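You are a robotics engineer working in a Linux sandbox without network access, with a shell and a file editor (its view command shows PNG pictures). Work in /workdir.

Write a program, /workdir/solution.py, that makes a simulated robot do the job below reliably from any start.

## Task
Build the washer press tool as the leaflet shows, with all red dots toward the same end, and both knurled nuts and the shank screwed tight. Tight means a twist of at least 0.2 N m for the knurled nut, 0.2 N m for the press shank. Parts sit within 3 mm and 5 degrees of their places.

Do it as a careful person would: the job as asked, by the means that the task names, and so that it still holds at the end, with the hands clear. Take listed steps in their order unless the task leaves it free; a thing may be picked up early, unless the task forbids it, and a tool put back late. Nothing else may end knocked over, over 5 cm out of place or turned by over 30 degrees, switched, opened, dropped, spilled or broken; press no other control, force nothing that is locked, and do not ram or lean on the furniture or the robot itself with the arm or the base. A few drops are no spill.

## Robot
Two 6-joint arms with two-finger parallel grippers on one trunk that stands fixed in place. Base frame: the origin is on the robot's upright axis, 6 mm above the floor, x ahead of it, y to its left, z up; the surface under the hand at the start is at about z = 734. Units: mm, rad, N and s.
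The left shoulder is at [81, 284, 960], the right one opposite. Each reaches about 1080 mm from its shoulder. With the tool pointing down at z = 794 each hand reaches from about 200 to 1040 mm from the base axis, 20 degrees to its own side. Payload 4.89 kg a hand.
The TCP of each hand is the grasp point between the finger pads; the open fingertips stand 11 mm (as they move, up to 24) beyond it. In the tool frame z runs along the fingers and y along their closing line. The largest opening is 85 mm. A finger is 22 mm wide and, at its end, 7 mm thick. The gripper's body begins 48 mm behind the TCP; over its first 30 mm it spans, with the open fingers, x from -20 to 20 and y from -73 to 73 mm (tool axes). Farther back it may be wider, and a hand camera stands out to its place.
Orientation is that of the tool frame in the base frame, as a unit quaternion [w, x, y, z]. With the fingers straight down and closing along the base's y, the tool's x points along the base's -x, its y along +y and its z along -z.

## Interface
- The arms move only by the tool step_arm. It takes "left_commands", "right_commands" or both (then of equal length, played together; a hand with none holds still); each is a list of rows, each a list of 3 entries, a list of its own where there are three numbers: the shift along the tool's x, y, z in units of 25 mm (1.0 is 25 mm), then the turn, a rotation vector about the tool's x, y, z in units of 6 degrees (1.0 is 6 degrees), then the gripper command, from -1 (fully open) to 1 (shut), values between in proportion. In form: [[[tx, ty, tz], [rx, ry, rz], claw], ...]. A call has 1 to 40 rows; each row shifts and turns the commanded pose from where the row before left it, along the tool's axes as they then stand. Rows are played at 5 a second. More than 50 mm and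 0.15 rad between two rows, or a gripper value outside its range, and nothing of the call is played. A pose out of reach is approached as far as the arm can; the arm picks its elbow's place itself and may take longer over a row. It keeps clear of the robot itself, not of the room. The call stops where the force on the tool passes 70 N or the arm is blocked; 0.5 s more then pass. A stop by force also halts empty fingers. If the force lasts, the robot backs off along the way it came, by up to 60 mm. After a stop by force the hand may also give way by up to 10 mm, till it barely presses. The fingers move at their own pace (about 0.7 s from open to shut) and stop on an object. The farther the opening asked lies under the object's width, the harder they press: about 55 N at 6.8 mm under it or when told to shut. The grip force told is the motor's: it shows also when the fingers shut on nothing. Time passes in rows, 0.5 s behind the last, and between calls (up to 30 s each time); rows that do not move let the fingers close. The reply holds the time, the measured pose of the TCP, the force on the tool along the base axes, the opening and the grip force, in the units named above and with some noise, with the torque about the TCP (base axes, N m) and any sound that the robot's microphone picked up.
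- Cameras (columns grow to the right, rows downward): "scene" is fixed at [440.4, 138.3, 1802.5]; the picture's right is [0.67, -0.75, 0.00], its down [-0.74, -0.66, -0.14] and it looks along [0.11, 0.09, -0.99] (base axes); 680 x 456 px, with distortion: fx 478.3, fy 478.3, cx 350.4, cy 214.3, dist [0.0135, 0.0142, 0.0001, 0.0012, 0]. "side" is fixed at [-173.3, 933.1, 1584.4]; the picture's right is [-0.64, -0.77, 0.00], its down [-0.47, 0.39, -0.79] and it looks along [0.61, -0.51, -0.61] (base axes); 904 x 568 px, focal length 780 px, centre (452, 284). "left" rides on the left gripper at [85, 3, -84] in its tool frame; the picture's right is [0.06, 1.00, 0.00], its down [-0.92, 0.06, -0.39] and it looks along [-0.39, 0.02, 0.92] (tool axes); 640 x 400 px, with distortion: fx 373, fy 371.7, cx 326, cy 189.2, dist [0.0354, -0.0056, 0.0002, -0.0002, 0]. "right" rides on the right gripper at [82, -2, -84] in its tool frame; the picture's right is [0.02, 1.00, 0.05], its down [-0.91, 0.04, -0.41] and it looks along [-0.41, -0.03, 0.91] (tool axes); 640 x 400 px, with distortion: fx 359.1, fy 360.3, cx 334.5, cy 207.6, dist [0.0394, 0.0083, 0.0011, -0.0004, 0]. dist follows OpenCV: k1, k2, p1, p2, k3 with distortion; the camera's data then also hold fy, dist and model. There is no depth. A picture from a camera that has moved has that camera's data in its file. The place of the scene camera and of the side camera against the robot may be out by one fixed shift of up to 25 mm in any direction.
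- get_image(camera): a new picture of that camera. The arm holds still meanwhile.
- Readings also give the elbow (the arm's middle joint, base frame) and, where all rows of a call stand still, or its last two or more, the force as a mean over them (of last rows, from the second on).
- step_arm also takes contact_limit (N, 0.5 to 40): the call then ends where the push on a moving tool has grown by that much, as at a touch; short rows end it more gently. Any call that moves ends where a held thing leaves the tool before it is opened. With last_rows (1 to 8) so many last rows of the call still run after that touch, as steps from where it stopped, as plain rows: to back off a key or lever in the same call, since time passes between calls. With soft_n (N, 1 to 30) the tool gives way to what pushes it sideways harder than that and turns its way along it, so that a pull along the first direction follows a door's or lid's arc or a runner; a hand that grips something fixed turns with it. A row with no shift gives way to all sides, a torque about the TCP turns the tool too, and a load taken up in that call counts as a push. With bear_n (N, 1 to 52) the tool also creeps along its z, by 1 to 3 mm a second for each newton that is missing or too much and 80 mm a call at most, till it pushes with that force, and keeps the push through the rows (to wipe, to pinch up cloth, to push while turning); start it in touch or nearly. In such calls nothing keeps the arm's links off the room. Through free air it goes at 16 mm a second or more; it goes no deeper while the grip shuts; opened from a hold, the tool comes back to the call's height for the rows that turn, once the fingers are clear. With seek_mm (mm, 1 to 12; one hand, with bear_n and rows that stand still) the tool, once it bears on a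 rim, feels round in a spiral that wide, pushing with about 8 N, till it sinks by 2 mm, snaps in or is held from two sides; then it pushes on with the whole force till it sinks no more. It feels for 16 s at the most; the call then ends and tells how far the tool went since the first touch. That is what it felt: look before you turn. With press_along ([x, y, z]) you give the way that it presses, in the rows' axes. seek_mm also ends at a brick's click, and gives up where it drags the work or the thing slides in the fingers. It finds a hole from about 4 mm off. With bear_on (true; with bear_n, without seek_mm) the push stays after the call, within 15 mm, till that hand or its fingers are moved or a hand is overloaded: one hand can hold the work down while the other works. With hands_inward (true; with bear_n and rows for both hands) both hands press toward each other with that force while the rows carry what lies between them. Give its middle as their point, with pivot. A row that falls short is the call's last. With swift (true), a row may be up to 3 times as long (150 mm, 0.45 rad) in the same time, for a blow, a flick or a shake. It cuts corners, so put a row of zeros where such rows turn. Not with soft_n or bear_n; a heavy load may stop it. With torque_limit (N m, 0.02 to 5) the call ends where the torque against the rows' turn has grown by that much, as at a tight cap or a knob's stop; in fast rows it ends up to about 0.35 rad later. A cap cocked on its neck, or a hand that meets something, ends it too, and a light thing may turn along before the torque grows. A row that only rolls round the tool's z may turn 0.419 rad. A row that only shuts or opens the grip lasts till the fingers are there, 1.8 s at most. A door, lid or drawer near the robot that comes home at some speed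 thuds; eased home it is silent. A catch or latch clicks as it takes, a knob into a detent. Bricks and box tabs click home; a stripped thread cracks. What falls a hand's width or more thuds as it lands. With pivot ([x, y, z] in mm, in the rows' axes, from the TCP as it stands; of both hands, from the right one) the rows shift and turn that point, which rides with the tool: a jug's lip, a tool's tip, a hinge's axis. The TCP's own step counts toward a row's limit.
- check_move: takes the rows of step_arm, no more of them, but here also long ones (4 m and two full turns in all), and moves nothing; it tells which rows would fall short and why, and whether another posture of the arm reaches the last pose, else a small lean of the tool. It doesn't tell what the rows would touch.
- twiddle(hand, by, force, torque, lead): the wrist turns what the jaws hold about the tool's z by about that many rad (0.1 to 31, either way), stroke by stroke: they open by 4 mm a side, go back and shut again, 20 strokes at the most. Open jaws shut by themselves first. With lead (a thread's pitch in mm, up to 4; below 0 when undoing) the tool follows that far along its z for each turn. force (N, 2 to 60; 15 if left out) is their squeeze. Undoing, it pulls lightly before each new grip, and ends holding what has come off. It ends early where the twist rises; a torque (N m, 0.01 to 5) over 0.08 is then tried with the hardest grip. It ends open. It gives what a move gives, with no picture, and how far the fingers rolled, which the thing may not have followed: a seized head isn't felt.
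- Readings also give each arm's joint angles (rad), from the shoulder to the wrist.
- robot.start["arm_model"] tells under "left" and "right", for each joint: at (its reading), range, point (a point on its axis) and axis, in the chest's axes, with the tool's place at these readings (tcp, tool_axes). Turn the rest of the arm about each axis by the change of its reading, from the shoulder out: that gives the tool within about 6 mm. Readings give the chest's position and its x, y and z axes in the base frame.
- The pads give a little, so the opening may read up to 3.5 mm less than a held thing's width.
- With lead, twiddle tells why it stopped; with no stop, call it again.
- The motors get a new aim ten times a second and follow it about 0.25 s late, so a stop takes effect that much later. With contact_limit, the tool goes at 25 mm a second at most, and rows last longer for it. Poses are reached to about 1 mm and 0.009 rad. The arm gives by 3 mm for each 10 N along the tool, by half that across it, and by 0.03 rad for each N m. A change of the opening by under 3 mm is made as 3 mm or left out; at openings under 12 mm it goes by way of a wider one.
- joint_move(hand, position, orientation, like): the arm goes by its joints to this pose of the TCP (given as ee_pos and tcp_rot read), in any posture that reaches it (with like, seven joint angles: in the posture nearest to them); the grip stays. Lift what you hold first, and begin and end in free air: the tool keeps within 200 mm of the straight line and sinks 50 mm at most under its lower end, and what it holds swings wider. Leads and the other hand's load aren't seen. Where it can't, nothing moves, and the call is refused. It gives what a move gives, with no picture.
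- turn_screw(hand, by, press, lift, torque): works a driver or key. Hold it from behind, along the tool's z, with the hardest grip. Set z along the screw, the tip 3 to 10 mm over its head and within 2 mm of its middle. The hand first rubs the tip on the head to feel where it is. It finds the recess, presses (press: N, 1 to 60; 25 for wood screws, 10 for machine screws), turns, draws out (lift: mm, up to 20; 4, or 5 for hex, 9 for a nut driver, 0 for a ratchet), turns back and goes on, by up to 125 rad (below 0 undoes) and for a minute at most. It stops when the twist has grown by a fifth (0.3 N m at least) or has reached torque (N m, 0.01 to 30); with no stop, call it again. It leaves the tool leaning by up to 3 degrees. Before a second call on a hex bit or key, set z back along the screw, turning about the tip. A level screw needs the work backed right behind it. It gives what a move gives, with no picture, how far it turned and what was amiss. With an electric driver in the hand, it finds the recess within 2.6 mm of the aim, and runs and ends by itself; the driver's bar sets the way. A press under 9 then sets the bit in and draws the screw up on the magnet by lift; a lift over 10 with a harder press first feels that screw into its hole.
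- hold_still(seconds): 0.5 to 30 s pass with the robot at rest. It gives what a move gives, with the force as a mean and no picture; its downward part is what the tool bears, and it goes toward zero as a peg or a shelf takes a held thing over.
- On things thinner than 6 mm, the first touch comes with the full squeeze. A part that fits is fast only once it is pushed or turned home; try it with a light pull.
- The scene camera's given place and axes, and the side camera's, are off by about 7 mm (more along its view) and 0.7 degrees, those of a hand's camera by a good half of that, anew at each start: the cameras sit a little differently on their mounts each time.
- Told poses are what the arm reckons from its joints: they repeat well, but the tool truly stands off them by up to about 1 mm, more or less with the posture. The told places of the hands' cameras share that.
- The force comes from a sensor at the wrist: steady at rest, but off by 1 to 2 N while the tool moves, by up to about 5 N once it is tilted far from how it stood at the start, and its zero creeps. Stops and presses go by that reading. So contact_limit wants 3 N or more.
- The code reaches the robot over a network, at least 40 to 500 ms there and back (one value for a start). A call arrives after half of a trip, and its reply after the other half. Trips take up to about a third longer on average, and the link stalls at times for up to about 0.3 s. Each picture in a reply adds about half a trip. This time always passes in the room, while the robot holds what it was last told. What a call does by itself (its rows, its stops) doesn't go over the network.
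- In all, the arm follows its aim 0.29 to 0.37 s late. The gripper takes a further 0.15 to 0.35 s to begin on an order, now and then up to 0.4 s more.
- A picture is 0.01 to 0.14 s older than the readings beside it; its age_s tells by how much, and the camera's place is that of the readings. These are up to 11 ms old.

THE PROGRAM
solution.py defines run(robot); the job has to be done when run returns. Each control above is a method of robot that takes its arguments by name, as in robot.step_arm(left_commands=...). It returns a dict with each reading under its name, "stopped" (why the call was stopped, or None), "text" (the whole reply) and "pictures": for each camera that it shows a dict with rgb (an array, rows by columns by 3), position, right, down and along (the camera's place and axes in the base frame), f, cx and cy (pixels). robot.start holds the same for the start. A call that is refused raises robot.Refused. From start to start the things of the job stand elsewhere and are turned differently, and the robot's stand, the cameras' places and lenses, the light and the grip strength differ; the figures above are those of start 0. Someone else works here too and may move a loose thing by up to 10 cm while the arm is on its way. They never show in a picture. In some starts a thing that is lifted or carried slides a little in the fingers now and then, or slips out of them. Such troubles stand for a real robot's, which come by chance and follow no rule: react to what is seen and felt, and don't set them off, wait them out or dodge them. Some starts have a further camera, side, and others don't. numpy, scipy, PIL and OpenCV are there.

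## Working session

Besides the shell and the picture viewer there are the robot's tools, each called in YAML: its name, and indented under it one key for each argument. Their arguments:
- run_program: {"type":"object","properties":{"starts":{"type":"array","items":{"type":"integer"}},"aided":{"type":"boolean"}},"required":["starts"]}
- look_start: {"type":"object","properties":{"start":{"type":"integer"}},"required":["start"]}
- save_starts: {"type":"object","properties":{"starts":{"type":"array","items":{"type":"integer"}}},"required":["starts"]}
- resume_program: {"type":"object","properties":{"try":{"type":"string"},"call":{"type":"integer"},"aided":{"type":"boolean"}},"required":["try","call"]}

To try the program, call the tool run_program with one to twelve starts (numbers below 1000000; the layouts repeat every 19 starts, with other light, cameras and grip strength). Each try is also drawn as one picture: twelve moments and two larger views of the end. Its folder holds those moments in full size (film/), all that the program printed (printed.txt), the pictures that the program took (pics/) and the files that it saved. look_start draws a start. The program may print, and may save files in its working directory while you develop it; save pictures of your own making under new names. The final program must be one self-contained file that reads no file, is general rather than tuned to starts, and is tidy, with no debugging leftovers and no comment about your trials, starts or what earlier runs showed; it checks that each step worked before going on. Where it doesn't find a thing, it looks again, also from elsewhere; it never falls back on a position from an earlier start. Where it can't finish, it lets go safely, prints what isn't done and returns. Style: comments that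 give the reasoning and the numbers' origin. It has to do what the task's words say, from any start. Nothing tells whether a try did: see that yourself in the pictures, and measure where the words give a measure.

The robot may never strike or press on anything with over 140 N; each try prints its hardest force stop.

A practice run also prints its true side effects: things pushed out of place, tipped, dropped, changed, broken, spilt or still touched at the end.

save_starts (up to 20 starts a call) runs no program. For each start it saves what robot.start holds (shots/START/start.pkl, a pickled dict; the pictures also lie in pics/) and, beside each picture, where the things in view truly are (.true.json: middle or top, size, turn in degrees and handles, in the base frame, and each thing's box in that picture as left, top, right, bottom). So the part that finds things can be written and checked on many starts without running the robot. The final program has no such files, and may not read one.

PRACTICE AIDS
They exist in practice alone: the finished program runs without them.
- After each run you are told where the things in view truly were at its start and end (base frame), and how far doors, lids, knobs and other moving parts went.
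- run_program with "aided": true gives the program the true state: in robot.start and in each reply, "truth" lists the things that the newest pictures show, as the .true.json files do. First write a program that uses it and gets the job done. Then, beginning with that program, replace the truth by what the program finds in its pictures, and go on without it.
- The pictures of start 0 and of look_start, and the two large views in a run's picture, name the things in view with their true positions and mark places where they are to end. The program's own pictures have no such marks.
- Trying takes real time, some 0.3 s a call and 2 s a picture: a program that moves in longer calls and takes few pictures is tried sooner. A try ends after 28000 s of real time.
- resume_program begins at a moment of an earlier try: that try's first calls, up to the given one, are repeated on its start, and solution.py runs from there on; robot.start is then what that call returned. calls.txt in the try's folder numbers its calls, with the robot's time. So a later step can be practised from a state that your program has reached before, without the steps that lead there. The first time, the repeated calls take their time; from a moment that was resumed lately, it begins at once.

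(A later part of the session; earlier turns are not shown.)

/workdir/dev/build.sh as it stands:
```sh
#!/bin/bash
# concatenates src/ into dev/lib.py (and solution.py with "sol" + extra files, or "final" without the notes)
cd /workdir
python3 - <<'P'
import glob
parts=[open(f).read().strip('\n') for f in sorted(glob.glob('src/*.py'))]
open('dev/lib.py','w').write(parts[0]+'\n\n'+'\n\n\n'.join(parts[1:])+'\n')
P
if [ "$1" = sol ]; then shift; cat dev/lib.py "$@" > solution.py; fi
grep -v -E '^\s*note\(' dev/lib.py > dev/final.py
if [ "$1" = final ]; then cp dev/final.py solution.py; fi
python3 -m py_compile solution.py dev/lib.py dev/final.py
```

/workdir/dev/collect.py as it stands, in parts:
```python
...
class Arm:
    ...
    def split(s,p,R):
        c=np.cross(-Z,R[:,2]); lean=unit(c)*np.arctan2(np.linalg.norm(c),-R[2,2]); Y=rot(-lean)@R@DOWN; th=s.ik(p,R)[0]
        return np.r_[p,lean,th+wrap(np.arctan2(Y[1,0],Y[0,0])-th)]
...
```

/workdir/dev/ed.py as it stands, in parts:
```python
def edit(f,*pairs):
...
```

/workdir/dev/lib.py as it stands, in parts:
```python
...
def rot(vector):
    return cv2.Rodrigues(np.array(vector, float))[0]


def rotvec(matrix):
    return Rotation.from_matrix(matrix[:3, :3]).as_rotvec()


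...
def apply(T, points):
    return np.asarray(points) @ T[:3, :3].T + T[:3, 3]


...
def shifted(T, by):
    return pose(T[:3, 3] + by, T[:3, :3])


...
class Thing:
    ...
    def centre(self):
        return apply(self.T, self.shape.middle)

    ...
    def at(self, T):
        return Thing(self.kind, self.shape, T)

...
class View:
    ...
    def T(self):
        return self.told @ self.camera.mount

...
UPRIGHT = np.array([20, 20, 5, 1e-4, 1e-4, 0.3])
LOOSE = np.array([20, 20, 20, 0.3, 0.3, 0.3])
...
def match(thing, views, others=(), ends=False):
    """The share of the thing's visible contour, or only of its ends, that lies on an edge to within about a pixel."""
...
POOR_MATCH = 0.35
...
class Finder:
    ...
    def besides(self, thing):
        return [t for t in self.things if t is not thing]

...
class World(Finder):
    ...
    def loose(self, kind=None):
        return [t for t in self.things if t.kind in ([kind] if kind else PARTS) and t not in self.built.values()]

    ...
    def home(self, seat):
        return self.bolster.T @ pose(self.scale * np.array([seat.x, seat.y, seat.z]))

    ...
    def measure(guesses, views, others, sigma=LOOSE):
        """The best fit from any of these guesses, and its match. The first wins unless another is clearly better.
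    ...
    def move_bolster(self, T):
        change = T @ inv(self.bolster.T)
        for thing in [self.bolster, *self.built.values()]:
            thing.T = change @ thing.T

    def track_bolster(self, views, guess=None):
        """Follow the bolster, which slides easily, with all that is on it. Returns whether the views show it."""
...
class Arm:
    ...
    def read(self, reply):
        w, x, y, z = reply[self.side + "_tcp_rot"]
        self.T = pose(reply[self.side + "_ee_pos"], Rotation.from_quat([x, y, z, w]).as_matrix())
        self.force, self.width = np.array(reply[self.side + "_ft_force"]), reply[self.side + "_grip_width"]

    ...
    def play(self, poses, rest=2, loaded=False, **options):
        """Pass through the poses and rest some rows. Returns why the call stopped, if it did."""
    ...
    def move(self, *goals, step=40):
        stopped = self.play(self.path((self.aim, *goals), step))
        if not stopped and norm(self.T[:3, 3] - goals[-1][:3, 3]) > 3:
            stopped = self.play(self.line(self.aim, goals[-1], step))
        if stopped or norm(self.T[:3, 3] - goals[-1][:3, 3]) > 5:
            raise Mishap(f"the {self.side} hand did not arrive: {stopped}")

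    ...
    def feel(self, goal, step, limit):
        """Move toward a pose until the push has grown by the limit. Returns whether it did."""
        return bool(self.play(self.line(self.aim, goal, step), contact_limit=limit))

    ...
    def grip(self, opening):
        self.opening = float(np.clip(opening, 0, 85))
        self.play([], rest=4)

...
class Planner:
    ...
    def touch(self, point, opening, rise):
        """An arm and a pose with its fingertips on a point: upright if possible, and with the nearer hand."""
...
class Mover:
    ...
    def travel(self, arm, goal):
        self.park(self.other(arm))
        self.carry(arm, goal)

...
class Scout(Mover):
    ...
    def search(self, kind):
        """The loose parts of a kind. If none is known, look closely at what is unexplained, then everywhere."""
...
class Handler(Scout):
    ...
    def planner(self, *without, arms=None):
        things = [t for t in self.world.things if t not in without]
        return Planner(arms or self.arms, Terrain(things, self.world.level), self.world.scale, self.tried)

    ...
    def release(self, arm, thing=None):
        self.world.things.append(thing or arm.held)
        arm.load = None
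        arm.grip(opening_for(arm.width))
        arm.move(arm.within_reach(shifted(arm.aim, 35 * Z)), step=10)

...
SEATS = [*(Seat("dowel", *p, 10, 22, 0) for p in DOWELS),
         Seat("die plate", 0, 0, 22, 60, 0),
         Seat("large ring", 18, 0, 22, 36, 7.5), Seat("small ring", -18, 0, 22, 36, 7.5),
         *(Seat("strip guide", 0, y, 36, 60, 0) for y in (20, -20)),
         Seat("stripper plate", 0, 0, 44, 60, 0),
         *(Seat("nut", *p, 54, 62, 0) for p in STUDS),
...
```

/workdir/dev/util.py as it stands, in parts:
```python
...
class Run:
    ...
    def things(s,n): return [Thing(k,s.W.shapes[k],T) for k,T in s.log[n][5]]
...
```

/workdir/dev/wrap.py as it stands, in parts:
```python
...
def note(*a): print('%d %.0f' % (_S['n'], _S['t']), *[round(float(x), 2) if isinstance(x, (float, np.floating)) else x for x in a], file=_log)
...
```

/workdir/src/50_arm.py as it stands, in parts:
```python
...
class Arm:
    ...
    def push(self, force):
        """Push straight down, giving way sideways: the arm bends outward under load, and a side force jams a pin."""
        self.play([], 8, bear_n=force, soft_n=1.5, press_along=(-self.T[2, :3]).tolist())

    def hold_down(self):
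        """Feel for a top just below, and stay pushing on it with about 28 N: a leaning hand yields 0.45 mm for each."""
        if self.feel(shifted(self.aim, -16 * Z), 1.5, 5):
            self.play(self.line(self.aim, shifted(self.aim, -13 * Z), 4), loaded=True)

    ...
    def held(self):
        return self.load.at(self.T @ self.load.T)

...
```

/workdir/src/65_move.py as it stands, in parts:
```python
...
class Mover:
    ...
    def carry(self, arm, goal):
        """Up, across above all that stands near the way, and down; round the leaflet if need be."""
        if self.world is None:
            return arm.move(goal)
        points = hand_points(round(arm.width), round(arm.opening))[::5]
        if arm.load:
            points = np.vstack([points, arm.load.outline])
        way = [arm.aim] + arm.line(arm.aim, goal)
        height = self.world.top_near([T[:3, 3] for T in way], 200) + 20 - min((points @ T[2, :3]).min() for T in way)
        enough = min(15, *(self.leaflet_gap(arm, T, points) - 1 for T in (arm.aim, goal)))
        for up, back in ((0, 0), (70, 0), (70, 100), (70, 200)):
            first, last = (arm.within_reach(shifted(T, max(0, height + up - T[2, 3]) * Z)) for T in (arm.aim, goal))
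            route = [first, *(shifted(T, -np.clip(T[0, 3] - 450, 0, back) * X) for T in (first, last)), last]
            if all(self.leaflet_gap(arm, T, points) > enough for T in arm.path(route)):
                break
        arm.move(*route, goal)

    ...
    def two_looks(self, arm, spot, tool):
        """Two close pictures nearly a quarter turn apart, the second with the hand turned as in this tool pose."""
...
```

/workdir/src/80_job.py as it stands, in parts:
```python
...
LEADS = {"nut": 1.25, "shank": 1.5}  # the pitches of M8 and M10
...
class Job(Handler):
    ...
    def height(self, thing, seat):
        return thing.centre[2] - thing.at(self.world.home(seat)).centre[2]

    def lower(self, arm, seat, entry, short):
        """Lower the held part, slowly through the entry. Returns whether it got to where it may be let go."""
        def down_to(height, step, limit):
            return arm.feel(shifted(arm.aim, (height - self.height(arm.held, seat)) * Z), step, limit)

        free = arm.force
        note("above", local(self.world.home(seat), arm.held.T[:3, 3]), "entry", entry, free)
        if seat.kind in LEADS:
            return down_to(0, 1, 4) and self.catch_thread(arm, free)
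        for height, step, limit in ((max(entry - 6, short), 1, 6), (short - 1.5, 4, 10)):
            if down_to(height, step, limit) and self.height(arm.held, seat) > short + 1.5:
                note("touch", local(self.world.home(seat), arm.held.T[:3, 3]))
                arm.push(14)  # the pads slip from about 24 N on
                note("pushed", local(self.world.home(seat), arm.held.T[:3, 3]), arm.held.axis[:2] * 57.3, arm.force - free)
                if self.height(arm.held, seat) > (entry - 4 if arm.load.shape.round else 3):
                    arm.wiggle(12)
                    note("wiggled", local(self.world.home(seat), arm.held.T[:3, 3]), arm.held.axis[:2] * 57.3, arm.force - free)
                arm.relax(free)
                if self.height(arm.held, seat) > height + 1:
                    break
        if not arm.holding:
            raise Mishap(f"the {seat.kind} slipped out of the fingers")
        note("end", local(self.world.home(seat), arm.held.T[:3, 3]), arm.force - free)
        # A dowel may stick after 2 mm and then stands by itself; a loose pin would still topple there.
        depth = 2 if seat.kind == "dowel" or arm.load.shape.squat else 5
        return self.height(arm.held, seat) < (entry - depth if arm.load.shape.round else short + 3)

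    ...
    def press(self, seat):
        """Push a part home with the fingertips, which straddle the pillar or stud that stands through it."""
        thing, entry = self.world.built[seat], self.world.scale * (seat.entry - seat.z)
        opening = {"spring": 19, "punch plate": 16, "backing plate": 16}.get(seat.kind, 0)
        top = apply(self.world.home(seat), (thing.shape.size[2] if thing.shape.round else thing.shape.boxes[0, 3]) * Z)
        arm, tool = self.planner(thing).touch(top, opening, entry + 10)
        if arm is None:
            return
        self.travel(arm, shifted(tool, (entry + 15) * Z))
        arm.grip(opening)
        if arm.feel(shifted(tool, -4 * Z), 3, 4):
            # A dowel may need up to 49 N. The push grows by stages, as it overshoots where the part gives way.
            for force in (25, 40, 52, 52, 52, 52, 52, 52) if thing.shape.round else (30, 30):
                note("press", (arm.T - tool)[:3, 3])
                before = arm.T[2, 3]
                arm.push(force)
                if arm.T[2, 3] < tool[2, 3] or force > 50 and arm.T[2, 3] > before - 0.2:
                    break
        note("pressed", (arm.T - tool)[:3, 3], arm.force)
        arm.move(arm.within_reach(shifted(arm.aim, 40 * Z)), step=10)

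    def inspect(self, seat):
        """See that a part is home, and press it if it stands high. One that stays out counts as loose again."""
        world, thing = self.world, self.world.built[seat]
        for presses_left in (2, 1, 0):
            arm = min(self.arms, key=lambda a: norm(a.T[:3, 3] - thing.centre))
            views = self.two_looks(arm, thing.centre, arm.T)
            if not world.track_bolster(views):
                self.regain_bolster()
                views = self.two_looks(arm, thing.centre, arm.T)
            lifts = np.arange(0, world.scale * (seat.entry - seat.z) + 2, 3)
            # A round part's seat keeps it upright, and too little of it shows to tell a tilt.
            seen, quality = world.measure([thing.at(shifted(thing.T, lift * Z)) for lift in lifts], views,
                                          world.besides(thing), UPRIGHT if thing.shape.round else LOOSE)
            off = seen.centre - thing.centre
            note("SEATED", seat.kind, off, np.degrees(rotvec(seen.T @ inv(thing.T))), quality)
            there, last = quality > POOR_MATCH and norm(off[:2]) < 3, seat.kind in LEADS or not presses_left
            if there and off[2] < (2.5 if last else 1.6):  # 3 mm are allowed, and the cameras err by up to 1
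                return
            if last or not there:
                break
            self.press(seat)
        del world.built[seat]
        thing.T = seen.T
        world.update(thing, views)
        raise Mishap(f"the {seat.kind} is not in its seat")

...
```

```bash
cd /workdir && sed -n '/saved 7/,$p' runs/023_start93/log.txt | grep -v "last look\|twiddle" | cut -c1-170 | head -75
```

```text
348 687 saved 7 cpu 74.21 wall min 13.32
353 706 measure nut [-0.42 -0.18  1.04] [0.64 0.45 0.64 0.45 0.39 0.37 0.38 0.37 0.34]
353 706 take nut right cost 5.24 at [1022.49 -121.93  752.82] tilt 0.0 lean 30.0
360 719 gripped -0.81 [-0.9 -3.4 -2.9]
361 719 load [10.25 -0.15 29.24] [-0.52 -0.26  0.3 ] 0.49
363 726   # step_arm {} | heard: thud stopped in row 16 (right hand): the held thing left the tool; the commanded pose is now the measured one
363 726 MISHAP the right hand did not arrive: stopped in row 16 (right hand): the held thing left the tool; the commanded pose is now the measured one
376 748 bolster [-0.24 -0.3   0.38] -0.1 0.76
376 748 measure backing plate [-0.08 -0.05  0.21] [0.74]
376 748 measure spring [ 0.02 -0.17 -0.23] [0.79]
376 748 searched near [667.28 -94.26 806.34] missing ['nut']
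380 767 measure pillar [ 0.38  0.09 -0.36] [0.53]
380 767 take pillar right cost 6.9 at [ 910.68 -280.99  813.69] tilt 0.0 lean 30.0
385 778 gripped -0.52 [-0.3 -1.7  2.2]
386 778 load [ 48.51  -0.65 103.26] [ 0.88 -0.28 -0.51] 0.41
389 787 load now [-0.39  0.27 -0.07] -0.4 0.52
392 794 set down pillar [997.21  -4.53 803.08] [ 0.64 -0.05  0.8 ]
399 809 measure nut [0.15 0.16 0.9 ] [0.67 0.48 0.67 0.48 0.31 0.36 0.31 0.31 0.29]
399 809 take nut right cost 3.71 at [ 951.28 -228.69  753.35] tilt 0.0 lean 7.5
404 819 gripped -0.31 [ 1.2 -1.7 -0.4]
405 819 load [-7.21 -0.13 28.53] [0.02 0.38 0.01] 0.48
408 829 load now [-0.11 -0.07  0.92] 0.08 0.51
411 835 set down nut [691.85 105.31 753.45] [ 0.27 -0.07  1.  ]
418 850 measure nut [-0.12  0.29 -0.99] [0.66 0.42 0.65 0.42 0.26 0.35 0.39 0.32 0.32]
418 850 take nut right cost 0.3 at [691.73 105.6  752.46] tilt 0.0 lean 0.0
425 862 gripped -0.31 [ 0.4 -0.7  0.2]
426 862 load [-0.75  0.02 27.51] [-0.73 -0.75  0.  ] 0.49
429 868 load now [ 0.   -0.19  0.22] 0.0 0.46
429 868 bolster [ 0.01 -0.2   0.26] 0.01 0.73
430 870 above [-0.27 -0.28 12.03] entry 8.26 [ 0.8 -0.8 -0.3]
433 879 caught True [ 4.6  3.3 -6.6]
440 897 brace [-82.21  48.58  29.85] [-5.5 -2.1 24.8] [ 0.9 -0.8  0. ]
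449 1144 unbrace [-2.9 -2.  24.1]
457 1165 bolster [-0.06 -0.14 -0.27] -0.49 0.77
457 1165 measure nut [-0.28  0.09  0.14] [0.62 0.62 0.62 0.32]
457 1165 SEATED nut [-0.28  0.09  0.14] [ 0.01 -0.    0.01] 0.62
457 1165 saved 8 cpu 93.54 wall min 46.69
467 1192 close look [770.28 121.24 757.87] ['nut']
476 1217 close look [ 806.28 -103.76  768.06] ['nut']
484 1238 close look [ 671.28 -225.26  757.87] ['nut']
492 1261 close look [ 653.28 -319.76  757.87] ['nut']
500 1282 close look [752.28 -27.26 745.48] ['nut']
509 1307 close look [806.28   4.24 768.06] ['nut']
559 1381 bolster [ 0.09  0.5  -0.42] 0.05 0.79
559 1381 sweep: missing ['nut']
567 1429 close look [818.89 183.8  757.87] ['nut']
575 1452 close look [778.39 129.8  757.87] ['nut']
583 1475 close look [863.89 156.8  757.87] ['nut']
591 1496 close look [859.39 273.8  757.87] ['nut']
599 1518 close look [1034.89  525.8   745.48] ['nut']
608 1544 close look [ 733.39 -216.7   745.48] ['nut']
608 1544 MISHAP no nut is in sight
657 1614 bolster [-0.18 -0.06 -0.03] -0.04 0.78
657 1614 found nut [ 664.75 -240.53  769.93] [ 0.94 -0.08  0.33] 0.12
657 1614 sweep: missing []
662 1656 measure nut [ 0.76 -1.6   2.97] [0.2  0.23 0.08 0.11 0.23 0.17 0.12 0.1  0.09]
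662 1656 MISHAP the nut is no longer where it was
674 1678 measure spring [0.06 0.06 0.06] [0.81]
674 1678 searched near [ 664.75 -240.53  769.93] missing ['nut']
682 1704 close look [ 731.75 -218.53  745.48] ['nut']
690 1726 close look [781.25 -70.03 745.48] ['nut']
698 1747 close look [ 668.75 -254.53  757.87] ['nut']
706 1768 close look [749.75 -29.53 745.48] ['nut']
714 1788 close look [ 808.25 -106.03  767.59] ['nut']
722 1811 close look [ 803.75 -421.03  757.87] ['nut']
722 1811 MISHAP no nut is in sight
722 1811 MISHAP no nut is in sight
722 1811 MISHAP no nut is in sight
722 1811 MISHAP no nut is in sight
722 1811 MISHAP no nut is in sight
722 1811 MISHAP no nut is in sight
722 1811 MISHAP no nut is in sight
722 1811 MISHAP no nut is in sight
722 1811 MISHAP no nut is in sight
722 1811 MISHAP no nut is in sight
```

```bash
cd /workdir && cat > dev/drops.py <<'EOF'
import glob,re
for d in sorted(glob.glob('/workdir/runs/0*')):
    try: L=open(d+'/log.txt').read().split('\n')
    except: continue
    for i,l in enumerate(L):
        if 'MISHAP' in l and ('left the tool' in l or 'slipped out' in l or 'did not come along' in l):
            tk=[x for x in L[:i] if ' take ' in x][-1:] or ['']; gr=[x for x in L[:i] if ' gripped ' in x][-1:] or ['0 0']
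            kind=re.search(r'take (.*?) (left|right)',tk[0]); kind=kind[1] if kind else '?'
            nx=[]
            for x in L[i+1:]:
                if 'found '+kind in x or 'searched near' in x: nx.append(re.sub(r'\.\d+| +(?= )','',x.split(' ',2)[2]).replace('found '+kind,'F').replace('searched near','S'))
                if 'searched near' in x or 'saved' in x: break
            print(d[-11:],kind,'dt',int(l.split()[1])-int(gr[0].split()[1]),'thud' if 'thud' in l else '',re.findall(r'row \d+|along|slipped',l),'lean',tk[0].split()[-1] if tk[0] else '',*nx)
EOF
python3 dev/drops.py
```

```text
013_start12 nut dt 259  ['row 3'] lean 0.0 F [716 182 794] [-0. 0. 1.] 0 S [717 178 876] missing []
013_start12 nut dt 2  ['along'] lean 0.0 F [715 182 795] [-0. -0. 1.] 0 S [716 181 824] missing []
013_start12 nut dt 2  ['along'] lean 0.0 F [714 183 794] [-0. -0. 1.] 0 S [715 182 824] missing []
013_start12 nut dt 2  ['along'] lean 0.0 F [713 183 794 ] [0. 0. 1.] 0 S [713 183 823] missing []
013_start12 nut dt 2  ['along'] lean 0.0 F [712 183 795 ] [ 0 -0. 1. ] 0 S [713 183 824] missing []
013_start12 nut dt 2  ['along'] lean 0.0 F [710 184 795] [ 0 -0. 1. ] 0 S [712 183 824] missing []
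013_start12 nut dt 2  ['along'] lean 0.0 F [709 184 795] [-0. -0 1. ] 0 S [710 183 824] missing []
013_start12 nut dt 2  ['along'] lean 0.0 F [708 185 794] [-0. 0. 1.] 0 S [709 185 824] missing []
013_start12 nut dt 2  ['along'] lean 0.0 F [707 185 794] [-0. 0. 1.] 0 S [709 185 824] missing []
013_start12 nut dt 2  ['along'] lean 0.0 F [706 186 794] [-0. 0. 1.] 0 S [707 185 823] missing []
013_start12 nut dt 2  ['along'] lean 0.0
/013_start5 large ring dt 3  ['along'] lean 0.0 F [ 604 -294 760] [ 0. -0. 1.] 0 S [ 604 -293 790] missing []
/013_start5 stripper plate dt 3  ['along'] lean 0.0 F [768 226 766 ] [ 0. -0. 1.] 0 S [768 226 795] missing []
/013_start5 nut dt 6  ['row 6'] lean 7.5 F [ 756 -318 760 ] [0. 0. 1.] 0 S [ 718 -243 887] missing []
/013_start5 small punch dt 6  ['row 10'] lean 0.0 F [ 703 -247 783] [-0. -0. 1.] 0 S [ 713 -198 912] missing []
015_start27 dowel dt 5  ['row 8'] lean 7.5 F [806 -81 749] [ 0 0 -0] 0 S [825 -51 916 ] missing []
015_start27 die plate dt 4  ['row 7'] lean 0.0 S [849 263 848 ] missing ['die plate']
015_start27 small punch dt 4  ['row 5'] lean 0.0 F [851 70 855 ] [0 0 0] 0 S [829 55 901] missing []
015_start27 small punch dt 3  ['row 3'] lean 30.0
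015_start29 large ring dt 4  ['row 4'] lean 0.0 F [ 777 -224 756] [-0 -1. -0. ] 0 S [ 773 -210 885] missing []
015_start29 spring dt 5  ['row 8'] lean 0.0 F [ 675 -301 784] [-0. 0. 1.] 0 S [ 684 -235 900] missing []
015_start29 large punch dt 5  ['row 8'] lean 0.0 F [ 609 -466 784] [0. 0. 1.] 0 S [ 631 -390 911] missing []
015_start32 die plate dt 4  ['row 7'] lean 0.0 F [774 253 772] [0. 0. 1.] 0 S [776 162 817] missing []
015_start32 stripper plate dt 5  ['row 5'] lean 0.0 F [771 213 747] [ 0. -0 0] 0 S [770 116 818] missing []
015_start32 nut dt 5  ['row 7'] lean 0.0 S [720 15 875] missing ['nut']
015_start32 nut dt 7  ['row 16'] lean 7.5 F [656 105 742] [-0. 0. 1.] 0 S [655 117 766] missing ['nut']
015_start34 nut dt 8  ['row 19'] lean 15.0 F [ 816 -272 741] [-0. -0. 1.] 0 S [ 643 -180 880] missing []
021_start58 large punch dt 2  ['along'] lean 15.0 F [ 977 -126 775] [-0. -0. 1.] 0 S [ 977 -126 797 ] missing []
021_start58 large punch dt 392  ['row 20'] lean 15.0 S [782 -50 927] missing ['large punch']
021_start71 large punch dt 5  ['row 6'] lean 7.5 F [856 95 739] [-0 0 0] 0 S [852 85 910] missing []
021_start73 stripper plate dt 5  ['row 9'] lean 0.0 F [843 36 796] [-0 -0 0] 0 S [846 25 822] missing []
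023_start83 spring dt 2  ['along'] lean 0.0 F [877 145 774] [-0. 0. 1.] 0 S [874 129 803] missing []
023_start85 strip guide dt 2  ['along'] lean 0.0 F [617 97 771] [ 0. -0. 1.] 0 S [617 97 801 ] missing []
023_start86 large ring dt 4  ['row 7'] lean 0.0 F [ 776 -153 751] [-0. 0. 1.] 0 S [ 740 -120 886] missing []
023_start86 nut dt 4  ['row 5'] lean 0.0 F [ 739 -211 751 ] [ 0. -0. 1.] 0 S [ 696 -204 887. ] missing []
023_start89 spring dt 5  ['row 5'] lean 7.5 F [ 783 -226 774] [-0. 0. 1.] 0 S [ 785 -188 891] missing []
023_start93 nut dt 7  ['row 16'] lean 30.0 S [667 -94 806] missing ['nut']
```

```bash
cd /workdir && sed -n '/saved s/,/saved 1 /p' runs/023_start76/log.txt | grep -v "last look\|twiddle\|measure\|load far" | cut -c1-130 | tr -s ' ' | head -135
```

```text
105 197 saved s cpu 58.88 wall min 6.7
110 240 take dowel right cost 0.02 at [591.62 -16.32 768.88] tilt 0.0 lean 0.0
117 254 gripped -0.16 [ 0.5 -0.2 0.1]
118 254 load [ 0.01 0.32 51.47] [-0.08 0.32 0. ] 0.38
121 262 load now [-0.01 -0.07 -0.07] -0.03 0.39
121 262 bolster [-0.32 -0.14 -1.08] 0.06 0.73
124 268 above [ 0.43 0.84 16.56] entry 12.39 [0.5 0.2 0.4]
126 273 touch [-0.69 1.03 6.56]
127 276 pushed [-1.76 2.12 6.16] [-0.39 -0.07] [-0.1 0.9 14.4]
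131 283 end [-1.83 2.02 6.16] [1.7 2.2 1.7]
136 295 press [-0.45 -0.14 9.69]
137 298 press [1.45 1.56 8.49]
138 301 press [2.85 2.26 8.19]
139 303 pressed [2.95 2.26 7.99] [ 0.4 2.1 52.6]
146 320 bolster [0.11 0.05 0.21] -0.04 0.73
146 320 SEATED dowel [-0.61 -0.52 9.33] [0. 0. 0.01] 0.33
146 320 MISHAP the dowel is not in its seat
160 354 bolster [ 0.36 -0. 0.75] -0.01 0.74
160 354 searched near [665.33 142.16 776.76] missing ['dowel']
164 371 take dowel left cost 0.0 at [577.79 -42.21 770.2 ] tilt 0.0 lean 0.0
171 385 gripped -0.16 [-0.2 0.7 0.7]
172 385 load [-0.71 0.27 50.76] [-0.57 0.05 0. ] 0.29
175 392 load now [ 0.01 -0.12 0.01] 0.03 0.31
175 392 bolster [ 0.26 -0.15 -0.52] 0.04 0.72
177 396 MISHAP the left hand did not arrive: None
181 404 load now [0.01 0.49 1.56] 0.06 0.23
181 404 SLID
181 404 SLID
184 412 set down dowel [506.42 280.4 754.96] [-0.53 0.13 -2.16]
191 428 take dowel left cost 0.0 at [505.29 280.96 752.42] tilt 0.0 lean 0.0
198 442 gripped -0.16 [-0.3 0.5 0.1]
199 442 load [-1.18 0.27 50.94] [-0.68 0.31 -0. ] 0.26
202 449 load now [ 0.01 -0.28 -0.7 ] 0.08 0.29
202 449 bolster [-0.19 0.11 0.2 ] -0.16 0.72
204 453 MISHAP the left hand did not arrive: None
208 461 load now [ 0.01 -0. -0.03] 0.03 0.18
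208 461 SLID
211 470 set down dowel [521.56 141.15 750.55] [-0.43 0.67 -6.63]
218 484 MISHAP the dowel is no longer where it was
230 508 bolster [-0.19 -0.01 0.21] 0.01 0.76
230 508 found dowel [517.85 142.44 757.5 ] [-0. -0. 1.] 0.3
230 508 searched near [521.56 141.15 750.55] missing ['dowel']
236 530 take dowel right cost 0.01 at [517.29 142.39 757.12] tilt 0.0 lean 0.0
243 544 gripped 0.24 [0.5 0.7 0.7]
244 544 load [-0.68 0.84 51.54] [-0.21 0.38 0. ] 0.3
247 551 load now [-0.01 -0.27 0.53] -0.02 0.26
247 551 bolster [-0.6 0.18 -0.72] -0.02 0.71
250 557 above [ 0.85 0.07 16.36] entry 12.39 [-1.5 -3.5 2.6]
251 560 touch [ 0.5 -0.22 12.56]
252 562 pushed [ 0.41 -0.2 12.56] [-0.17 -0.09] [ 1.6 3.6 12.1]
253 569 wiggled [ 0.46 -0.03 12.46] [-0.35 0.1 ] [3.7 2.6 8.8]
257 576 end [ 0.36 -0.04 12.46] [0.2 1.4 1.2]
259 578 load now [ 0.01 0.5 -0.82] 0.05 0.21
259 578 SLID
259 578 bolster [ 0.61 1. -0.35] 1.35 0.72
260 580 above [-0.11 -0.29 14.79] entry 12.39 [ 0.9 -0.3 -1.1]
261 583 touch [ 0.01 -0.59 10.09]
262 586 pushed [ 0.83 -1.73 2.49] [0.02 0.27] [-2.1 0.1 13.4]
266 593 end [ 1.26 -2.07 2.48] [-2.3 -0.8 8.7]
272 608 press [ 0.16 -0.19 11.9 ]
273 610 press [ 1.46 2.11 10.7 ]
274 613 pressed [ 2.06 3.71 -19.4 ] [ 0.3 -0.6 0.3]
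280 627 bolster [-0. -0.19 0.36] -0.08 0.72
280 627 SEATED dowel [-0.27 0.6 12.49] [0. 0. 0.] 0.26
280 627 MISHAP the dowel is not in its seat
293 659 bolster [ 0.53 -0.06 0.49] -0.01 0.74
293 659 found dowel [685.47 149.69 762.11] [-0.95 -0.33 -0. ] 0.16
293 659 found dowel [443.27 269.47 743.35] [-0.15 0.99 0.05] 0.08
293 659 searched near [666.61 144.57 779.85] missing []
297 677 take dowel left cost 8.84 at [685.86 150.34 760.85] tilt 89.78 lean 30.0
304 693 gripped -0.16 [0.4 0.5 1. ]
305 693 load [-19.97 0.42 40.14] [-0.24 0.5 0.15] 0.38
308 702 load now [-0.7 -0.03 0.4 ] -0.08 0.36
308 702 bolster [-0.12 0.43 -0.24] 0.05 0.72
311 707 above [-0.29 0.63 16.52] entry 12.39 [-1.8 0.2 0. ]
312 710 touch [-0.08 0.45 10.72]
313 713 pushed [ 0.33 -0.15 8.6 ] [1.06 0.58] [-0.7 -0.1 10.8]
314 720 wiggled [ 0.29 -0.06 3.79] [1.35 0.45] [ 1.3 -1.2 11.1]
316 723 touch [ 0.29 -0.05 3.39]
317 726 pushed [ 0.95 -0.74 1.18] [2.97 1.2 ] [ 0.1 0. 13.3]
319 729 end [ 0.71 -0.54 1.18] [ 0. -0.1 0.1]
324 744 press [-0.62 -0.35 8.39]
325 747 press [ 1.68 -1.25 7.89]
326 750 press [ 1.68 -1.45 7.29]
327 752 press [-0.32 -0.65 5.19]
328 755 pressed [-2.02 -0.65 -0.21] [-1.3 0.3 51.4]
335 771 bolster [ 0.16 -0.48 0.12] -0.03 0.74
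335 771 SEATED dowel [-1.42 0.02 -0.08] [0.01 0. 0.01] 0.53
335 771 saved 0 cpu 88.51 wall min 14.13
339 781 MISHAP the dowel is no longer where it was
351 806 found dowel [547.85 50.86 738.47] [ 0.01 -0.99 0.13] 0.1
351 806 searched near [443.27 269.47 743.35] missing []
355 819 MISHAP the dowel is no longer where it was
367 845 bolster [ 0.09 0.1 -0. ] 0.02 0.78
367 845 searched near [547.85 50.86 738.47] missing ['dowel']
375 870 found dowel [549.65 58.98 738.18] [-0.05 1. -0.03] 0.2
375 870 close look [556.35 32.36 733.44] []
379 881 take dowel left cost 15.38 at [549.57 58.94 738.09] tilt 89.75 lean 45.0
386 897 gripped -0.16 [ 0.3 0.5 -0.5]
387 897 load [-20.29 -0.66 12.81] [-0.43 -0.36 -0.44] 0.46
390 906 load now [0.45 0.08 0.46] -0.03 0.4
390 906 bolster [-0.01 -0.73 -0.04] -0.12 0.73
393 912 above [ 0.11 0.63 64.23] entry 12.39 [-0.6 -1.1 1.7]
394 915 touch [-0.28 0.08 58.07]
395 918 pushed [-0.74 -0.13 57.77] [ 1.21 -1.49] [0.1 1.5 9.6]
396 924 wiggled [ 0.27 -0.1 54.01] [ 1.2 -1.6] [-0.8 -0.9 9.6]
399 929 touch [ 0.01 -0.19 53.03]
400 932 pushed [-0.51 -0.4 51.01] [ 2.42 -3.31] [-0.9 0.3 12. ]
402 935 end [-0.39 -0.25 50.95] [0.5 0.4 0.9]
407 950 press [ 0.7 -0.13 8.62]
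408 952 press [2.6 0.47 7.92]
409 955 press [3.5 0.87 7.42]
410 958 press [3.3 1.07 6.92]
411 960 press [2.9 1.17 6.72]
412 963 pressed [2.7 0.97 6.62] [-1. -1.7 53.5]
419 977 bolster [-0.07 0.68 0.16] 0.08 0.74
419 977 SEATED dowel [-0.16 3.07 6.44] [0.01 0. 0.01] 0.46
419 977 MISHAP the dowel is not in its seat
424 993 take dowel right cost 0.04 at [628.88 215.83 774.38] tilt 4.62 lean 4.62
431 1007 gripped -0.16 [ 0.7 -2.7 0.4]
432 1007 load [-0.17 0.42 51.24] [-0.13 0.23 -0.01] 0.25
435 1012 load now [-0.01 0.21 0.24] -0.03 0.35
435 1012 bolster [-0.97 0.01 -0.41] 0.03 0.69
436 1014 above [-0.36 0.22 16.87] entry 12.39 [-0.3 0. 0. ]
437 1018 touch [-0.25 0.12 11.07]
438 1020 pushed [-0.37 0.35 10.97] [-0.07 -0.12] [-0.8 -1.9 14.7]
439 1027 wiggled [ 0.21 -0.42 8.87] [ 0.03 -0.09] [-0.9 0. 11. ]
443 1034 end [ 0.14 -0.38 8.87] [0.2 0.2 0.7]
448 1047 press [-0.2 -0.39 9.07]
449 1049 press [1.1 1.21 7.67]
450 1052 press [1.9 2.71 6.37]
451 1055 press [1.9 2.51 5.87]
452 1058 press [0.7 1.31 1.87]
453 1060 pressed [ 0.6 1.11 -0.83] [-0.2 -1.6 52.5]
460 1074 bolster [ 0.4 0.06 -0.03] -0.01 0.72
```

```bash
cd /workdir && cat > dev/pr.py <<'EOF'
import sys,glob,re,numpy as np
for d in sorted(sum((glob.glob(f'/workdir/runs/{a}_*') for a in sys.argv[1:]),[])):
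    o='';s=[]
    for l in open(d+'/log.txt'):
        m=re.match(r'\d+ \d+ (press|pressed) \[(.*?)\]',l)
        if m:
            v=np.array(m[2].split(),float); s.append('%.1f,%.1f/%.1f'%tuple(v))
            if m[1]=='pressed':
                if len(s)>2: o+=' '.join(s)+' | '
                s=[]
    print(d[-3:],o)
EOF
python3 dev/pr.py 021 023; cat dev/y.py
```

```text
t44 -0.5,-0.3/0.4 -0.4,-0.5/0.3 -0.8,-0.2/0.2 -1.2,0.1/0.4 | 
t49 
t50 -0.1,-0.0/7.3 1.2,0.5/5.5 -0.2,-0.3/-0.2 | -0.4,0.1/7.2 1.7,-0.3/5.7 0.2,-0.6/-0.2 | 
t57 -0.4,-0.3/8.4 1.4,0.3/7.1 1.0,0.8/6.4 -1.5,-0.3/-0.8 | -0.4,0.0/5.2 1.0,-0.1/4.0 -0.3,-0.2/-1.0 | 
t58 -0.5,-0.9/6.3 1.1,0.3/4.3 0.1,-0.3/0.1 -0.3,-0.3/0.1 | 0.6,-0.2/5.6 0.7,0.1/1.5 0.1,0.1/0.1 -0.5,-0.2/0.2 | 
t59 -0.1,-0.3/4.9 0.1,0.0/1.5 -0.2,-0.2/-0.9 | -0.0,0.1/7.1 1.1,-1.2/4.1 0.5,-0.1/-0.7 | 
t60 
t66 0.3,-0.1/8.1 1.8,1.0/5.7 0.3,0.7/1.5 -0.1,0.8/-0.2 | -0.2,-0.3/7.7 1.6,0.7/5.7 -0.4,0.0/-0.1 | 
t67 0.0,0.2/5.0 -0.2,0.2/0.4 -0.2,-0.2/0.3 -0.8,-0.3/-0.0 | -0.2,0.4/3.2 -0.0,0.2/0.1 -0.1,0.2/0.1 -0.7,0.3/0.1 | 
t71 
t73 -0.0,-0.0/3.4 -0.0,-0.1/0.1 0.1,-0.5/-0.3 | 
t75 
t76 -0.5,-0.1/9.7 1.4,1.6/8.5 2.9,2.3/8.2 3.0,2.3/8.0 | 0.2,-0.2/11.9 1.5,2.1/10.7 2.1,3.7/-19.4 | -0.6,-0.3/8.4 1.7,-1.2/7.9 1.7,-1.4/7.3 -0.3,-0.7/5.2 -2.0,-0.7/-0.2 | 0.7,-0.1/8.6 2.6,0.5/7.9 3.5,0.9/7.4 3.3,1.1/6.9 2.9,1.2/6.7 2.7,1.0/6.6 | -0.2,-0.4/9.1 1.1,1.2/7.7 1.9,2.7/6.4 1.9,2.5/5.9 0.7,1.3/1.9 0.6,1.1/-0.8 | 
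t77 
t78 -0.6,-0.1/5.9 0.5,0.4/4.8 -0.6,-0.4/-0.2 | -0.1,0.2/6.9 0.4,-1.0/3.2 -0.1,-0.0/-0.2 | 
t79 0.1,-0.1/5.1 0.0,0.4/1.7 -0.4,0.2/-0.4 | 0.1,0.3/7.4 1.0,0.9/5.7 0.3,1.0/4.3 -0.7,-0.1/-0.5 | 
t81 -0.1,0.2/7.0 0.9,-0.1/1.8 0.3,0.2/-0.2 | 
t83 0.3,-0.4/0.7 0.9,-0.4/0.3 0.5,-0.5/0.2 0.4,-1.0/-0.0 | -0.3,0.0/3.3 0.2,0.1/0.1 -0.5,-0.1/-0.1 | 0.2,0.4/0.6 0.1,0.4/0.3 0.1,0.4/0.3 | 
t85 0.6,0.2/5.0 1.0,0.2/1.3 0.7,0.0/-0.3 | 0.1,-0.9/7.2 1.9,0.3/5.7 0.3,-0.1/3.5 -0.3,-1.3/-0.7 | 
t86 -0.6,-1.0/4.7 -0.9,0.2/4.1 -1.2,-0.7/-0.2 | 
t89 -0.7,0.7/7.4 0.8,-0.8/6.1 -0.9,0.1/3.7 -1.4,1.6/-0.3 | -0.9,-0.6/6.2 0.8,0.9/5.2 -0.8,-0.3/-0.8 | 
t92 -0.4,-0.8/7.5 0.7,-0.1/5.5 0.4,0.1/-1.2 | 1.5,0.8/6.4 2.4,-0.4/4.7 2.0,0.1/-0.3 | 
t93 -0.8,0.3/8.3 1.1,-0.1/6.6 -0.5,0.4/1.2 -1.1,0.5/-0.7 | -1.1,-0.5/8.6 0.7,1.0/6.2 1.1,0.9/5.8 -0.6,-0.8/-1.0 | 
t94 -0.4,-0.4/8.7 0.8,0.6/7.7 1.7,0.9/6.1 0.9,0.7/5.6 0.8,0.1/4.9 0.6,-0.4/3.5 0.0,-0.7/-0.3 | -0.7,-0.2/9.4 1.0,0.1/7.7 1.8,0.6/6.2 1.1,-0.0/4.8 -0.4,-0.4/-0.3 | 
def script(job):
    route=_pickle.load(open('/workdir/dev/route.pkl','rb')); L,R=job.arms
    job.park(L); job.park(R); L.opening=0
    L.move(shifted(route[1],40*Z)); L.move(shifted(route[2],40*Z),step=20)
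    for k in range(10):
        step=L.T[:3,:3].T@(-5*Z)
        r=job.robot.step_arm(left_commands=[[(step/25).tolist(),[0,0,0],1]]+[[[0,0,0],[0,0,0],1]]*2); L.read(r)
        note(L.T[:3,3],L.force,np.array(r['left_joint angles']),r['left_elbow'],L.wrist(L.T)[1][2])
        if r['stopped'] or 'leant' in r['text'] or norm(L.force)>15: break
    for c in ('scene','side'):
        with suppress(Exception): job.robot.get_image(camera=c)
    R.move(pose((420,-250,900),tool_axes(1.57,1.2*X))); R.look()
```

```bash
cd /workdir && cat > dev/y.py <<'EOF'
RESUME='/workdir/runs/023_start76/state_s.pkl'
CAP=4500; WALL=200
def script(job):
    w=job.world; L,R=job.arms; seat=SEATS[0]
    for a in job.arms: a.read(job.robot.start); a.aim=a.T; a.opening=a.width
    w.move_bolster(shifted(w.bolster.T,(-.32,-.14,-1.08)))
    d=min(w.loose('dowel'),key=lambda t:abs(t.centre[1]+16)); w.things.remove(d); d.T=w.home(seat); w.built[seat]=d
    job.release(R,d)
    top=apply(w.home(seat),d.shape.size[2]*Z); arm,tool=job.planner(d).touch(top,0,22)
    job.travel(arm,shifted(tool,27*Z)); arm.grip(0); free=arm.force
    arm.feel(shifted(tool,-4*Z),3,4)
    note('touch',(arm.T-tool)[:3,3],arm.force-free)
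    for k in range(14):
        off=(arm.T-tool)[:3,3]; f=(arm.force-free)[2]
        if off[2]<0 and f>20: break
        arm.play([shifted(arm.aim,(-off[0],-off[1],-np.clip(.3*(58-f),0,4)))],loaded=True)
        note('step',(arm.T-tool)[:3,3],(arm.aim-tool)[:3,3],arm.force-free,np.degrees(rotvec(arm.T@inv(tool))))
    arm.move(shifted(tool,40*Z),step=10)
EOF
dev/build.sh sol dev/wrap.py dev/y.py
```

```text
(no output)
```

resume_program:
  try: "023_start76"
  call: 131
  aided: true

```text
start 76: the program ran to its end; ended at 323 s after 20 calls; force stops 0; side effects: none; picture: runs/024_start76/film.png
truly, at the start (base frame, mm): press tool bolster middle [648.0, 178.0, 765.0], turned -94.0 degrees; die plate middle [569.0, 524.0, 762.0], turned -43.0 degrees; stripper plate middle [653.0, 446.0, 760.0], turned 50.0 degrees; punch plate middle [712.0, 583.0, 763.0], turned 131.0 degrees; backing plate middle [442.0, 466.0, 754.0], turned 137.0 degrees; locating dowel middle [592.0, -17.0, 770.0], turned -148.0 degrees; small die ring middle [569.0, -4.0, 753.0], turned 141.0 degrees; strip guide middle [604.0, 401.0, 759.0], turned -43.0 degrees; guide pillar middle [795.0, 27.0, 803.0], turned 144.0 degrees; urethane spring middle [547.0, 209.0, 765.0], turned 67.0 degrees; small punch middle [732.0, -125.0, 778.0], turned 85.0 degrees; locating dowel middle [578.0, -43.0, 770.0], turned 171.0 degrees; large die ring middle [532.0, 75.0, 741.0], turned -24.0 degrees; strip guide middle [571.0, 366.0, 759.0], turned -43.0 degrees; guide pillar middle [804.0, -13.0, 803.0], turned -23.0 degrees; urethane spring middle [746.0, -34.0, 777.0], turned -145.0 degrees
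truly, at the end (base frame, mm): press tool bolster middle [648.0, 178.0, 765.0], turned -94.0 degrees; die plate middle [569.0, 524.0, 762.0], turned -43.0 degrees; stripper plate middle [653.0, 446.0, 760.0], turned 50.0 degrees; punch plate middle [712.0, 583.0, 763.0], turned 131.0 degrees; backing plate middle [442.0, 466.0, 754.0], turned 137.0 degrees; locating dowel middle [667.0, 144.0, 775.0], turned -142.0 degrees; small die ring middle [569.0, -4.0, 753.0], turned 141.0 degrees; strip guide middle [604.0, 401.0, 759.0], turned -43.0 degrees; guide pillar middle [795.0, 27.0, 803.0], turned 144.0 degrees; urethane spring middle [547.0, 209.0, 765.0], turned 67.0 degrees; small punch middle [732.0, -125.0, 778.0], turned 85.0 degrees; locating dowel middle [578.0, -43.0, 770.0], turned 171.0 degrees; large die ring middle [532.0, 75.0, 741.0], turned -24.0 degrees; strip guide middle [571.0, 366.0, 759.0], turned -43.0 degrees; guide pillar middle [804.0, -13.0, 803.0], turned -23.0 degrees; urethane spring middle [746.0, -34.0, 777.0], turned -145.0 degrees
```

```bash
cd /workdir; cat runs/024*/log.txt
```

```text
110 295 touch [-0.41 -0.52  9.79] [ 0.9 -0.1  0.8]
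111 297 step [0.79 0.68 9.19] [0.   0.   5.79] [ 0.2 -1.1  6.6] [0.08 0.14 0.02]
112 299 step [0.69 0.58 9.09] [-0.79 -0.68  1.79] [ 0.4  0.5 13.4] [ 0.25 -0.05  0.02]
113 300 step [-0.11  0.58  8.89] [-1.48 -1.25 -2.21] [ 2.   0.5 16.8] [ 0.45 -0.35 -0.09]
114 302 step [-0.01  0.38  8.39] [-1.36 -1.83 -6.21] [ 0.3  0.5 24.7] [ 0.48 -0.46  0.02]
115 304 step [0.89 0.38 8.09] [ -1.35  -2.2  -10.21] [ 0.3  1.5 31. ] [ 0.57 -0.8   0.02]
116 306 step [0.89 0.48 7.79] [ -2.24  -2.58 -14.21] [ 1.9  2.1 36.2] [ 0.77 -1.1   0.02]
117 308 step [0.59 0.18 7.59] [ -3.13  -3.05 -18.21] [ 1.4  2.  44. ] [ 0.83 -1.32  0.13]
118 309 step [0.59 0.08 7.29] [ -3.71  -3.23 -22.21] [-0.2  1.  51.3] [ 0.97 -1.4   0.27]
119 311 step [0.19 0.18 7.09] [ -4.3   -3.3  -24.22] [-0.3 -1.  55. ] [ 0.89 -1.54  0.27]
120 313 step [ 0.09 -0.02  6.99] [ -4.49  -3.48 -25.12] [-1.5 -0.5 55.3] [ 0.89 -1.54  0.27]
121 314 step [-0.01 -0.22  6.99] [ -4.58  -3.46 -25.93] [-2.1 -0.9 56.9] [ 1.   -1.51  0.27]
122 316 step [-0.21 -0.32  6.89] [ -4.56  -3.23 -26.26] [-2.8 -1.4 56.5] [ 0.89 -1.54  0.27]
123 318 step [-0.41 -0.12  6.79] [ -4.35  -2.91 -26.71] [-3.8 -2.6 59.2] [ 0.86 -1.43  0.27]
124 320 step [-0.51 -0.32  6.59] [ -3.94  -2.78 -26.71] [-4.5 -3.1 59.2] [ 0.86 -1.43  0.38]
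125 322 saved end cpu 0.71 wall min 3.29
```

```bash
cd /workdir && python3 - <<'EOF'
s=open('dev/y.py').read()
s=s[:s.index('    for k in range(14)')]+'''    for k in range(12):
        off=(arm.T-tool)[:3,3]; f=(arm.force-free)[2]
        if off[2]<0 and f>20: break
        c=shifted(arm.aim,(-off[0],-off[1],-np.clip(.5*(55-f),0,6)))
        r=2*min(1,(f+10)/35)
        st=arm.play([c]+[shifted(c,rot(a*Z)@(r*X)) for a in np.arange(9)*np.pi/4]+[c],loaded=True)
        note('step',(arm.T-tool)[:3,3],(arm.aim-tool)[:3,3],arm.force-free,st)
    arm.move(shifted(tool,40*Z),step=10)
'''
open('dev/y.py','w').write(s)
EOF
dev/build.sh sol dev/wrap.py dev/y.py
```

```text
(no output)
```

resume_program:
  try: "023_start76"
  call: 131
  aided: true

```text
start 76: the program ran to its end; ended at 343 s after 18 calls; force stops 0; side effects: none; picture: runs/025_start76/film.png
truly, at the start (base frame, mm): press tool bolster middle [648.0, 178.0, 765.0], turned -94.0 degrees; die plate middle [569.0, 524.0, 762.0], turned -43.0 degrees; stripper plate middle [653.0, 446.0, 760.0], turned 50.0 degrees; punch plate middle [712.0, 583.0, 763.0], turned 131.0 degrees; backing plate middle [442.0, 466.0, 754.0], turned 137.0 degrees; locating dowel middle [592.0, -17.0, 770.0], turned -148.0 degrees; small die ring middle [569.0, -4.0, 753.0], turned 141.0 degrees; strip guide middle [604.0, 401.0, 759.0], turned -43.0 degrees; guide pillar middle [795.0, 27.0, 803.0], turned 144.0 degrees; urethane spring middle [547.0, 209.0, 765.0], turned 67.0 degrees; small punch middle [732.0, -125.0, 778.0], turned 85.0 degrees; locating dowel middle [578.0, -43.0, 770.0], turned 171.0 degrees; large die ring middle [532.0, 75.0, 741.0], turned -24.0 degrees; strip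 guide middle [571.0, 366.0, 759.0], turned -43.0 degrees; guide pillar middle [804.0, -13.0, 803.0], turned -23.0 degrees; urethane spring middle [746.0, -34.0, 777.0], turned -145.0 degrees
truly, at the end (base frame, mm): press tool bolster middle [649.0, 178.0, 765.0], turned -94.0 degrees; die plate middle [569.0, 524.0, 762.0], turned -43.0 degrees; stripper plate middle [653.0, 446.0, 760.0], turned 50.0 degrees; punch plate middle [712.0, 583.0, 763.0], turned 131.0 degrees; backing plate middle [442.0, 466.0, 754.0], turned 137.0 degrees; locating dowel middle [668.0, 144.0, 774.0], turned -139.0 degrees; small die ring middle [569.0, -4.0, 753.0], turned 141.0 degrees; strip guide middle [604.0, 401.0, 759.0], turned -43.0 degrees; guide pillar middle [795.0, 27.0, 803.0], turned 144.0 degrees; urethane spring middle [547.0, 209.0, 765.0], turned 67.0 degrees; small punch middle [732.0, -125.0, 778.0], turned 85.0 degrees; locating dowel middle [578.0, -43.0, 770.0], turned 171.0 degrees; large die ring middle [532.0, 75.0, 741.0], turned -24.0 degrees; strip guide middle [571.0, 366.0, 759.0], turned -43.0 degrees; guide pillar middle [804.0, -13.0, 803.0], turned -23.0 degrees; urethane spring middle [746.0, -34.0, 777.0], turned -145.0 degrees
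```

```bash
cd /workdir; cat runs/025*/log.txt
```

```text
110 295 touch [-0.01 -0.32  9.79] [-0.5  0.6  0.7]
111 299 step [0.69 1.08 9.09] [0.   0.   3.79] [-0.9  0.1 10. ] None
112 303 step [0.99 0.18 8.49] [-0.69 -1.08 -2.21] [ 0.3 -0.5 18.5] None
113 306 step [ 0.49 -0.12  7.59] [-1.68 -1.25 -8.21] [-0.4 -0.5 26.5] None
114 310 step [0.29 0.28 7.29] [ -2.16  -1.13 -14.21] [-3.7 -3.7 37.8] None
115 314 step [0.29 0.38 6.89] [ -2.45  -1.4  -20.21] [-3.  -2.8 46.9] None
116 318 step [0.29 0.28 6.59] [ -2.74  -1.78 -24.26] [-4.2 -3.5 54.5] None
117 322 step [-0.01  0.08  6.39] [ -3.03  -2.05 -24.51] [-5.1 -3.3 54.1] None
118 325 step [-0.11 -0.12  6.19] [ -3.01  -2.13 -24.96] [-5.9 -4.8 57.5] None
119 329 step [-0.21 -0.02  5.99] [ -2.9   -2.   -24.96] [-6.5 -7.3 55.1] None
120 333 step [-0.41 -0.12  5.79] [ -2.69  -1.98 -24.96] [-7.  -7.1 55.3] None
121 336 step [-0.51 -0.42  5.69] [ -2.28  -1.86 -24.96] [-7.6 -7.1 55.7] None
122 340 step [-0.01 -0.12  5.49] [ -1.76  -1.43 -24.96] [-7.8 -6.7 55.2] None
123 343 saved end cpu 0.58 wall min 0.92
```

```bash
cd /workdir && cat > dev/e.py <<'EOF'
from ed import edit
edit('src/50_arm.py',
'    def hold_down(self):',
'''    def drive(self, depth, force):
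        """Push down by steps until the tool has sunk this far or bears this force. Returns the force.

        Each step takes back the arm's outward bend, which would tip a pin that is barely in its hole.
        """
        start, free = self.T, self.force
        for _ in range(12):
            if (self.force - free)[2] > force or (start - self.T)[2, 3] > depth:
                break
            self.play([shifted(self.aim, (*(start - self.T)[:2, 3], -4))], loaded=True)
            note("drive", (self.T - start)[:3, 3], self.force - free)
        return (self.force - free)[2]

    def hold_down(self):''')
edit('src/80_job.py',
('            # A dowel may need up to 49 N.','                if arm.T[2, 3] < tool'),
'''            # A dowel may need up to 49 N. The push grows by stages, as it overshoots where the part gives way.
            least = arm.drive((arm.T - tool)[2, 3] - 0.45 * entry, 46) if seat.kind == "dowel" else 0
            for force in (25, 40, 52, 52, 52, 52, 52, 52) if thing.shape.round else (30, 30):
                note("press", (arm.T - tool)[:3, 3])
                before = arm.T[2, 3]
                arm.push(float(np.clip(least, force, 52)))
''',
'''        note("end", local''',
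'''        if seat.kind == "dowel" and self.height(arm.held, seat) < entry - 2:  # the push has tipped it outward
            arm.play([shifted(arm.aim, (self.world.home(seat)[:3, 3] - arm.held.centre) * (1, 1, 0))], loaded=True)
        note("end", local''',
('            # A round part\'s seat keeps it upright','            off = seen.centre'),
'''            # Its seat keeps a round part upright, all but a dowel that is barely in.
            sigma = UPRIGHT if thing.shape.round and seat.kind != "dowel" else LOOSE
            seen, quality = world.measure([thing.at(shifted(thing.T, lift * Z)) for lift in lifts], views,
                                          world.besides(thing), sigma)
''',
'''            there, last = quality > POOR_MATCH and norm(off[:2]) < 3, seat.kind in LEADS or not presses_left
''',
'''            there = quality > POOR_MATCH and norm(off[:2]) < 3 + max(0, off[2]) / 3
            last = seat.kind in LEADS or not presses_left
''')
edit('src/65_move.py',
'''        arm.move(*route, goal)''','''        arm.move(*route, goal, step=20 if arm.load else 40)  # at 10 cm a second, a part that slips isn't flung far''')
s=open('y.py').read()
s=s[:s.index('    top=apply')]+'''    views=job.two_looks(R,d.centre,R.T); w.track_bolster(views)
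    seen,q=w.measure([d.at(shifted(d.T,l*Z)) for l in range(0,14,3)],views,w.besides(d),LOOSE); note(seen.centre-d.centre,seen.axis,q)
    job.press(seat); job.inspect(seat)
'''
open('y.py','w').write(s)
EOF
cd dev; python3 e.py; ./build.sh sol dev/wrap.py dev/y.py
```

```text
(no output)
```

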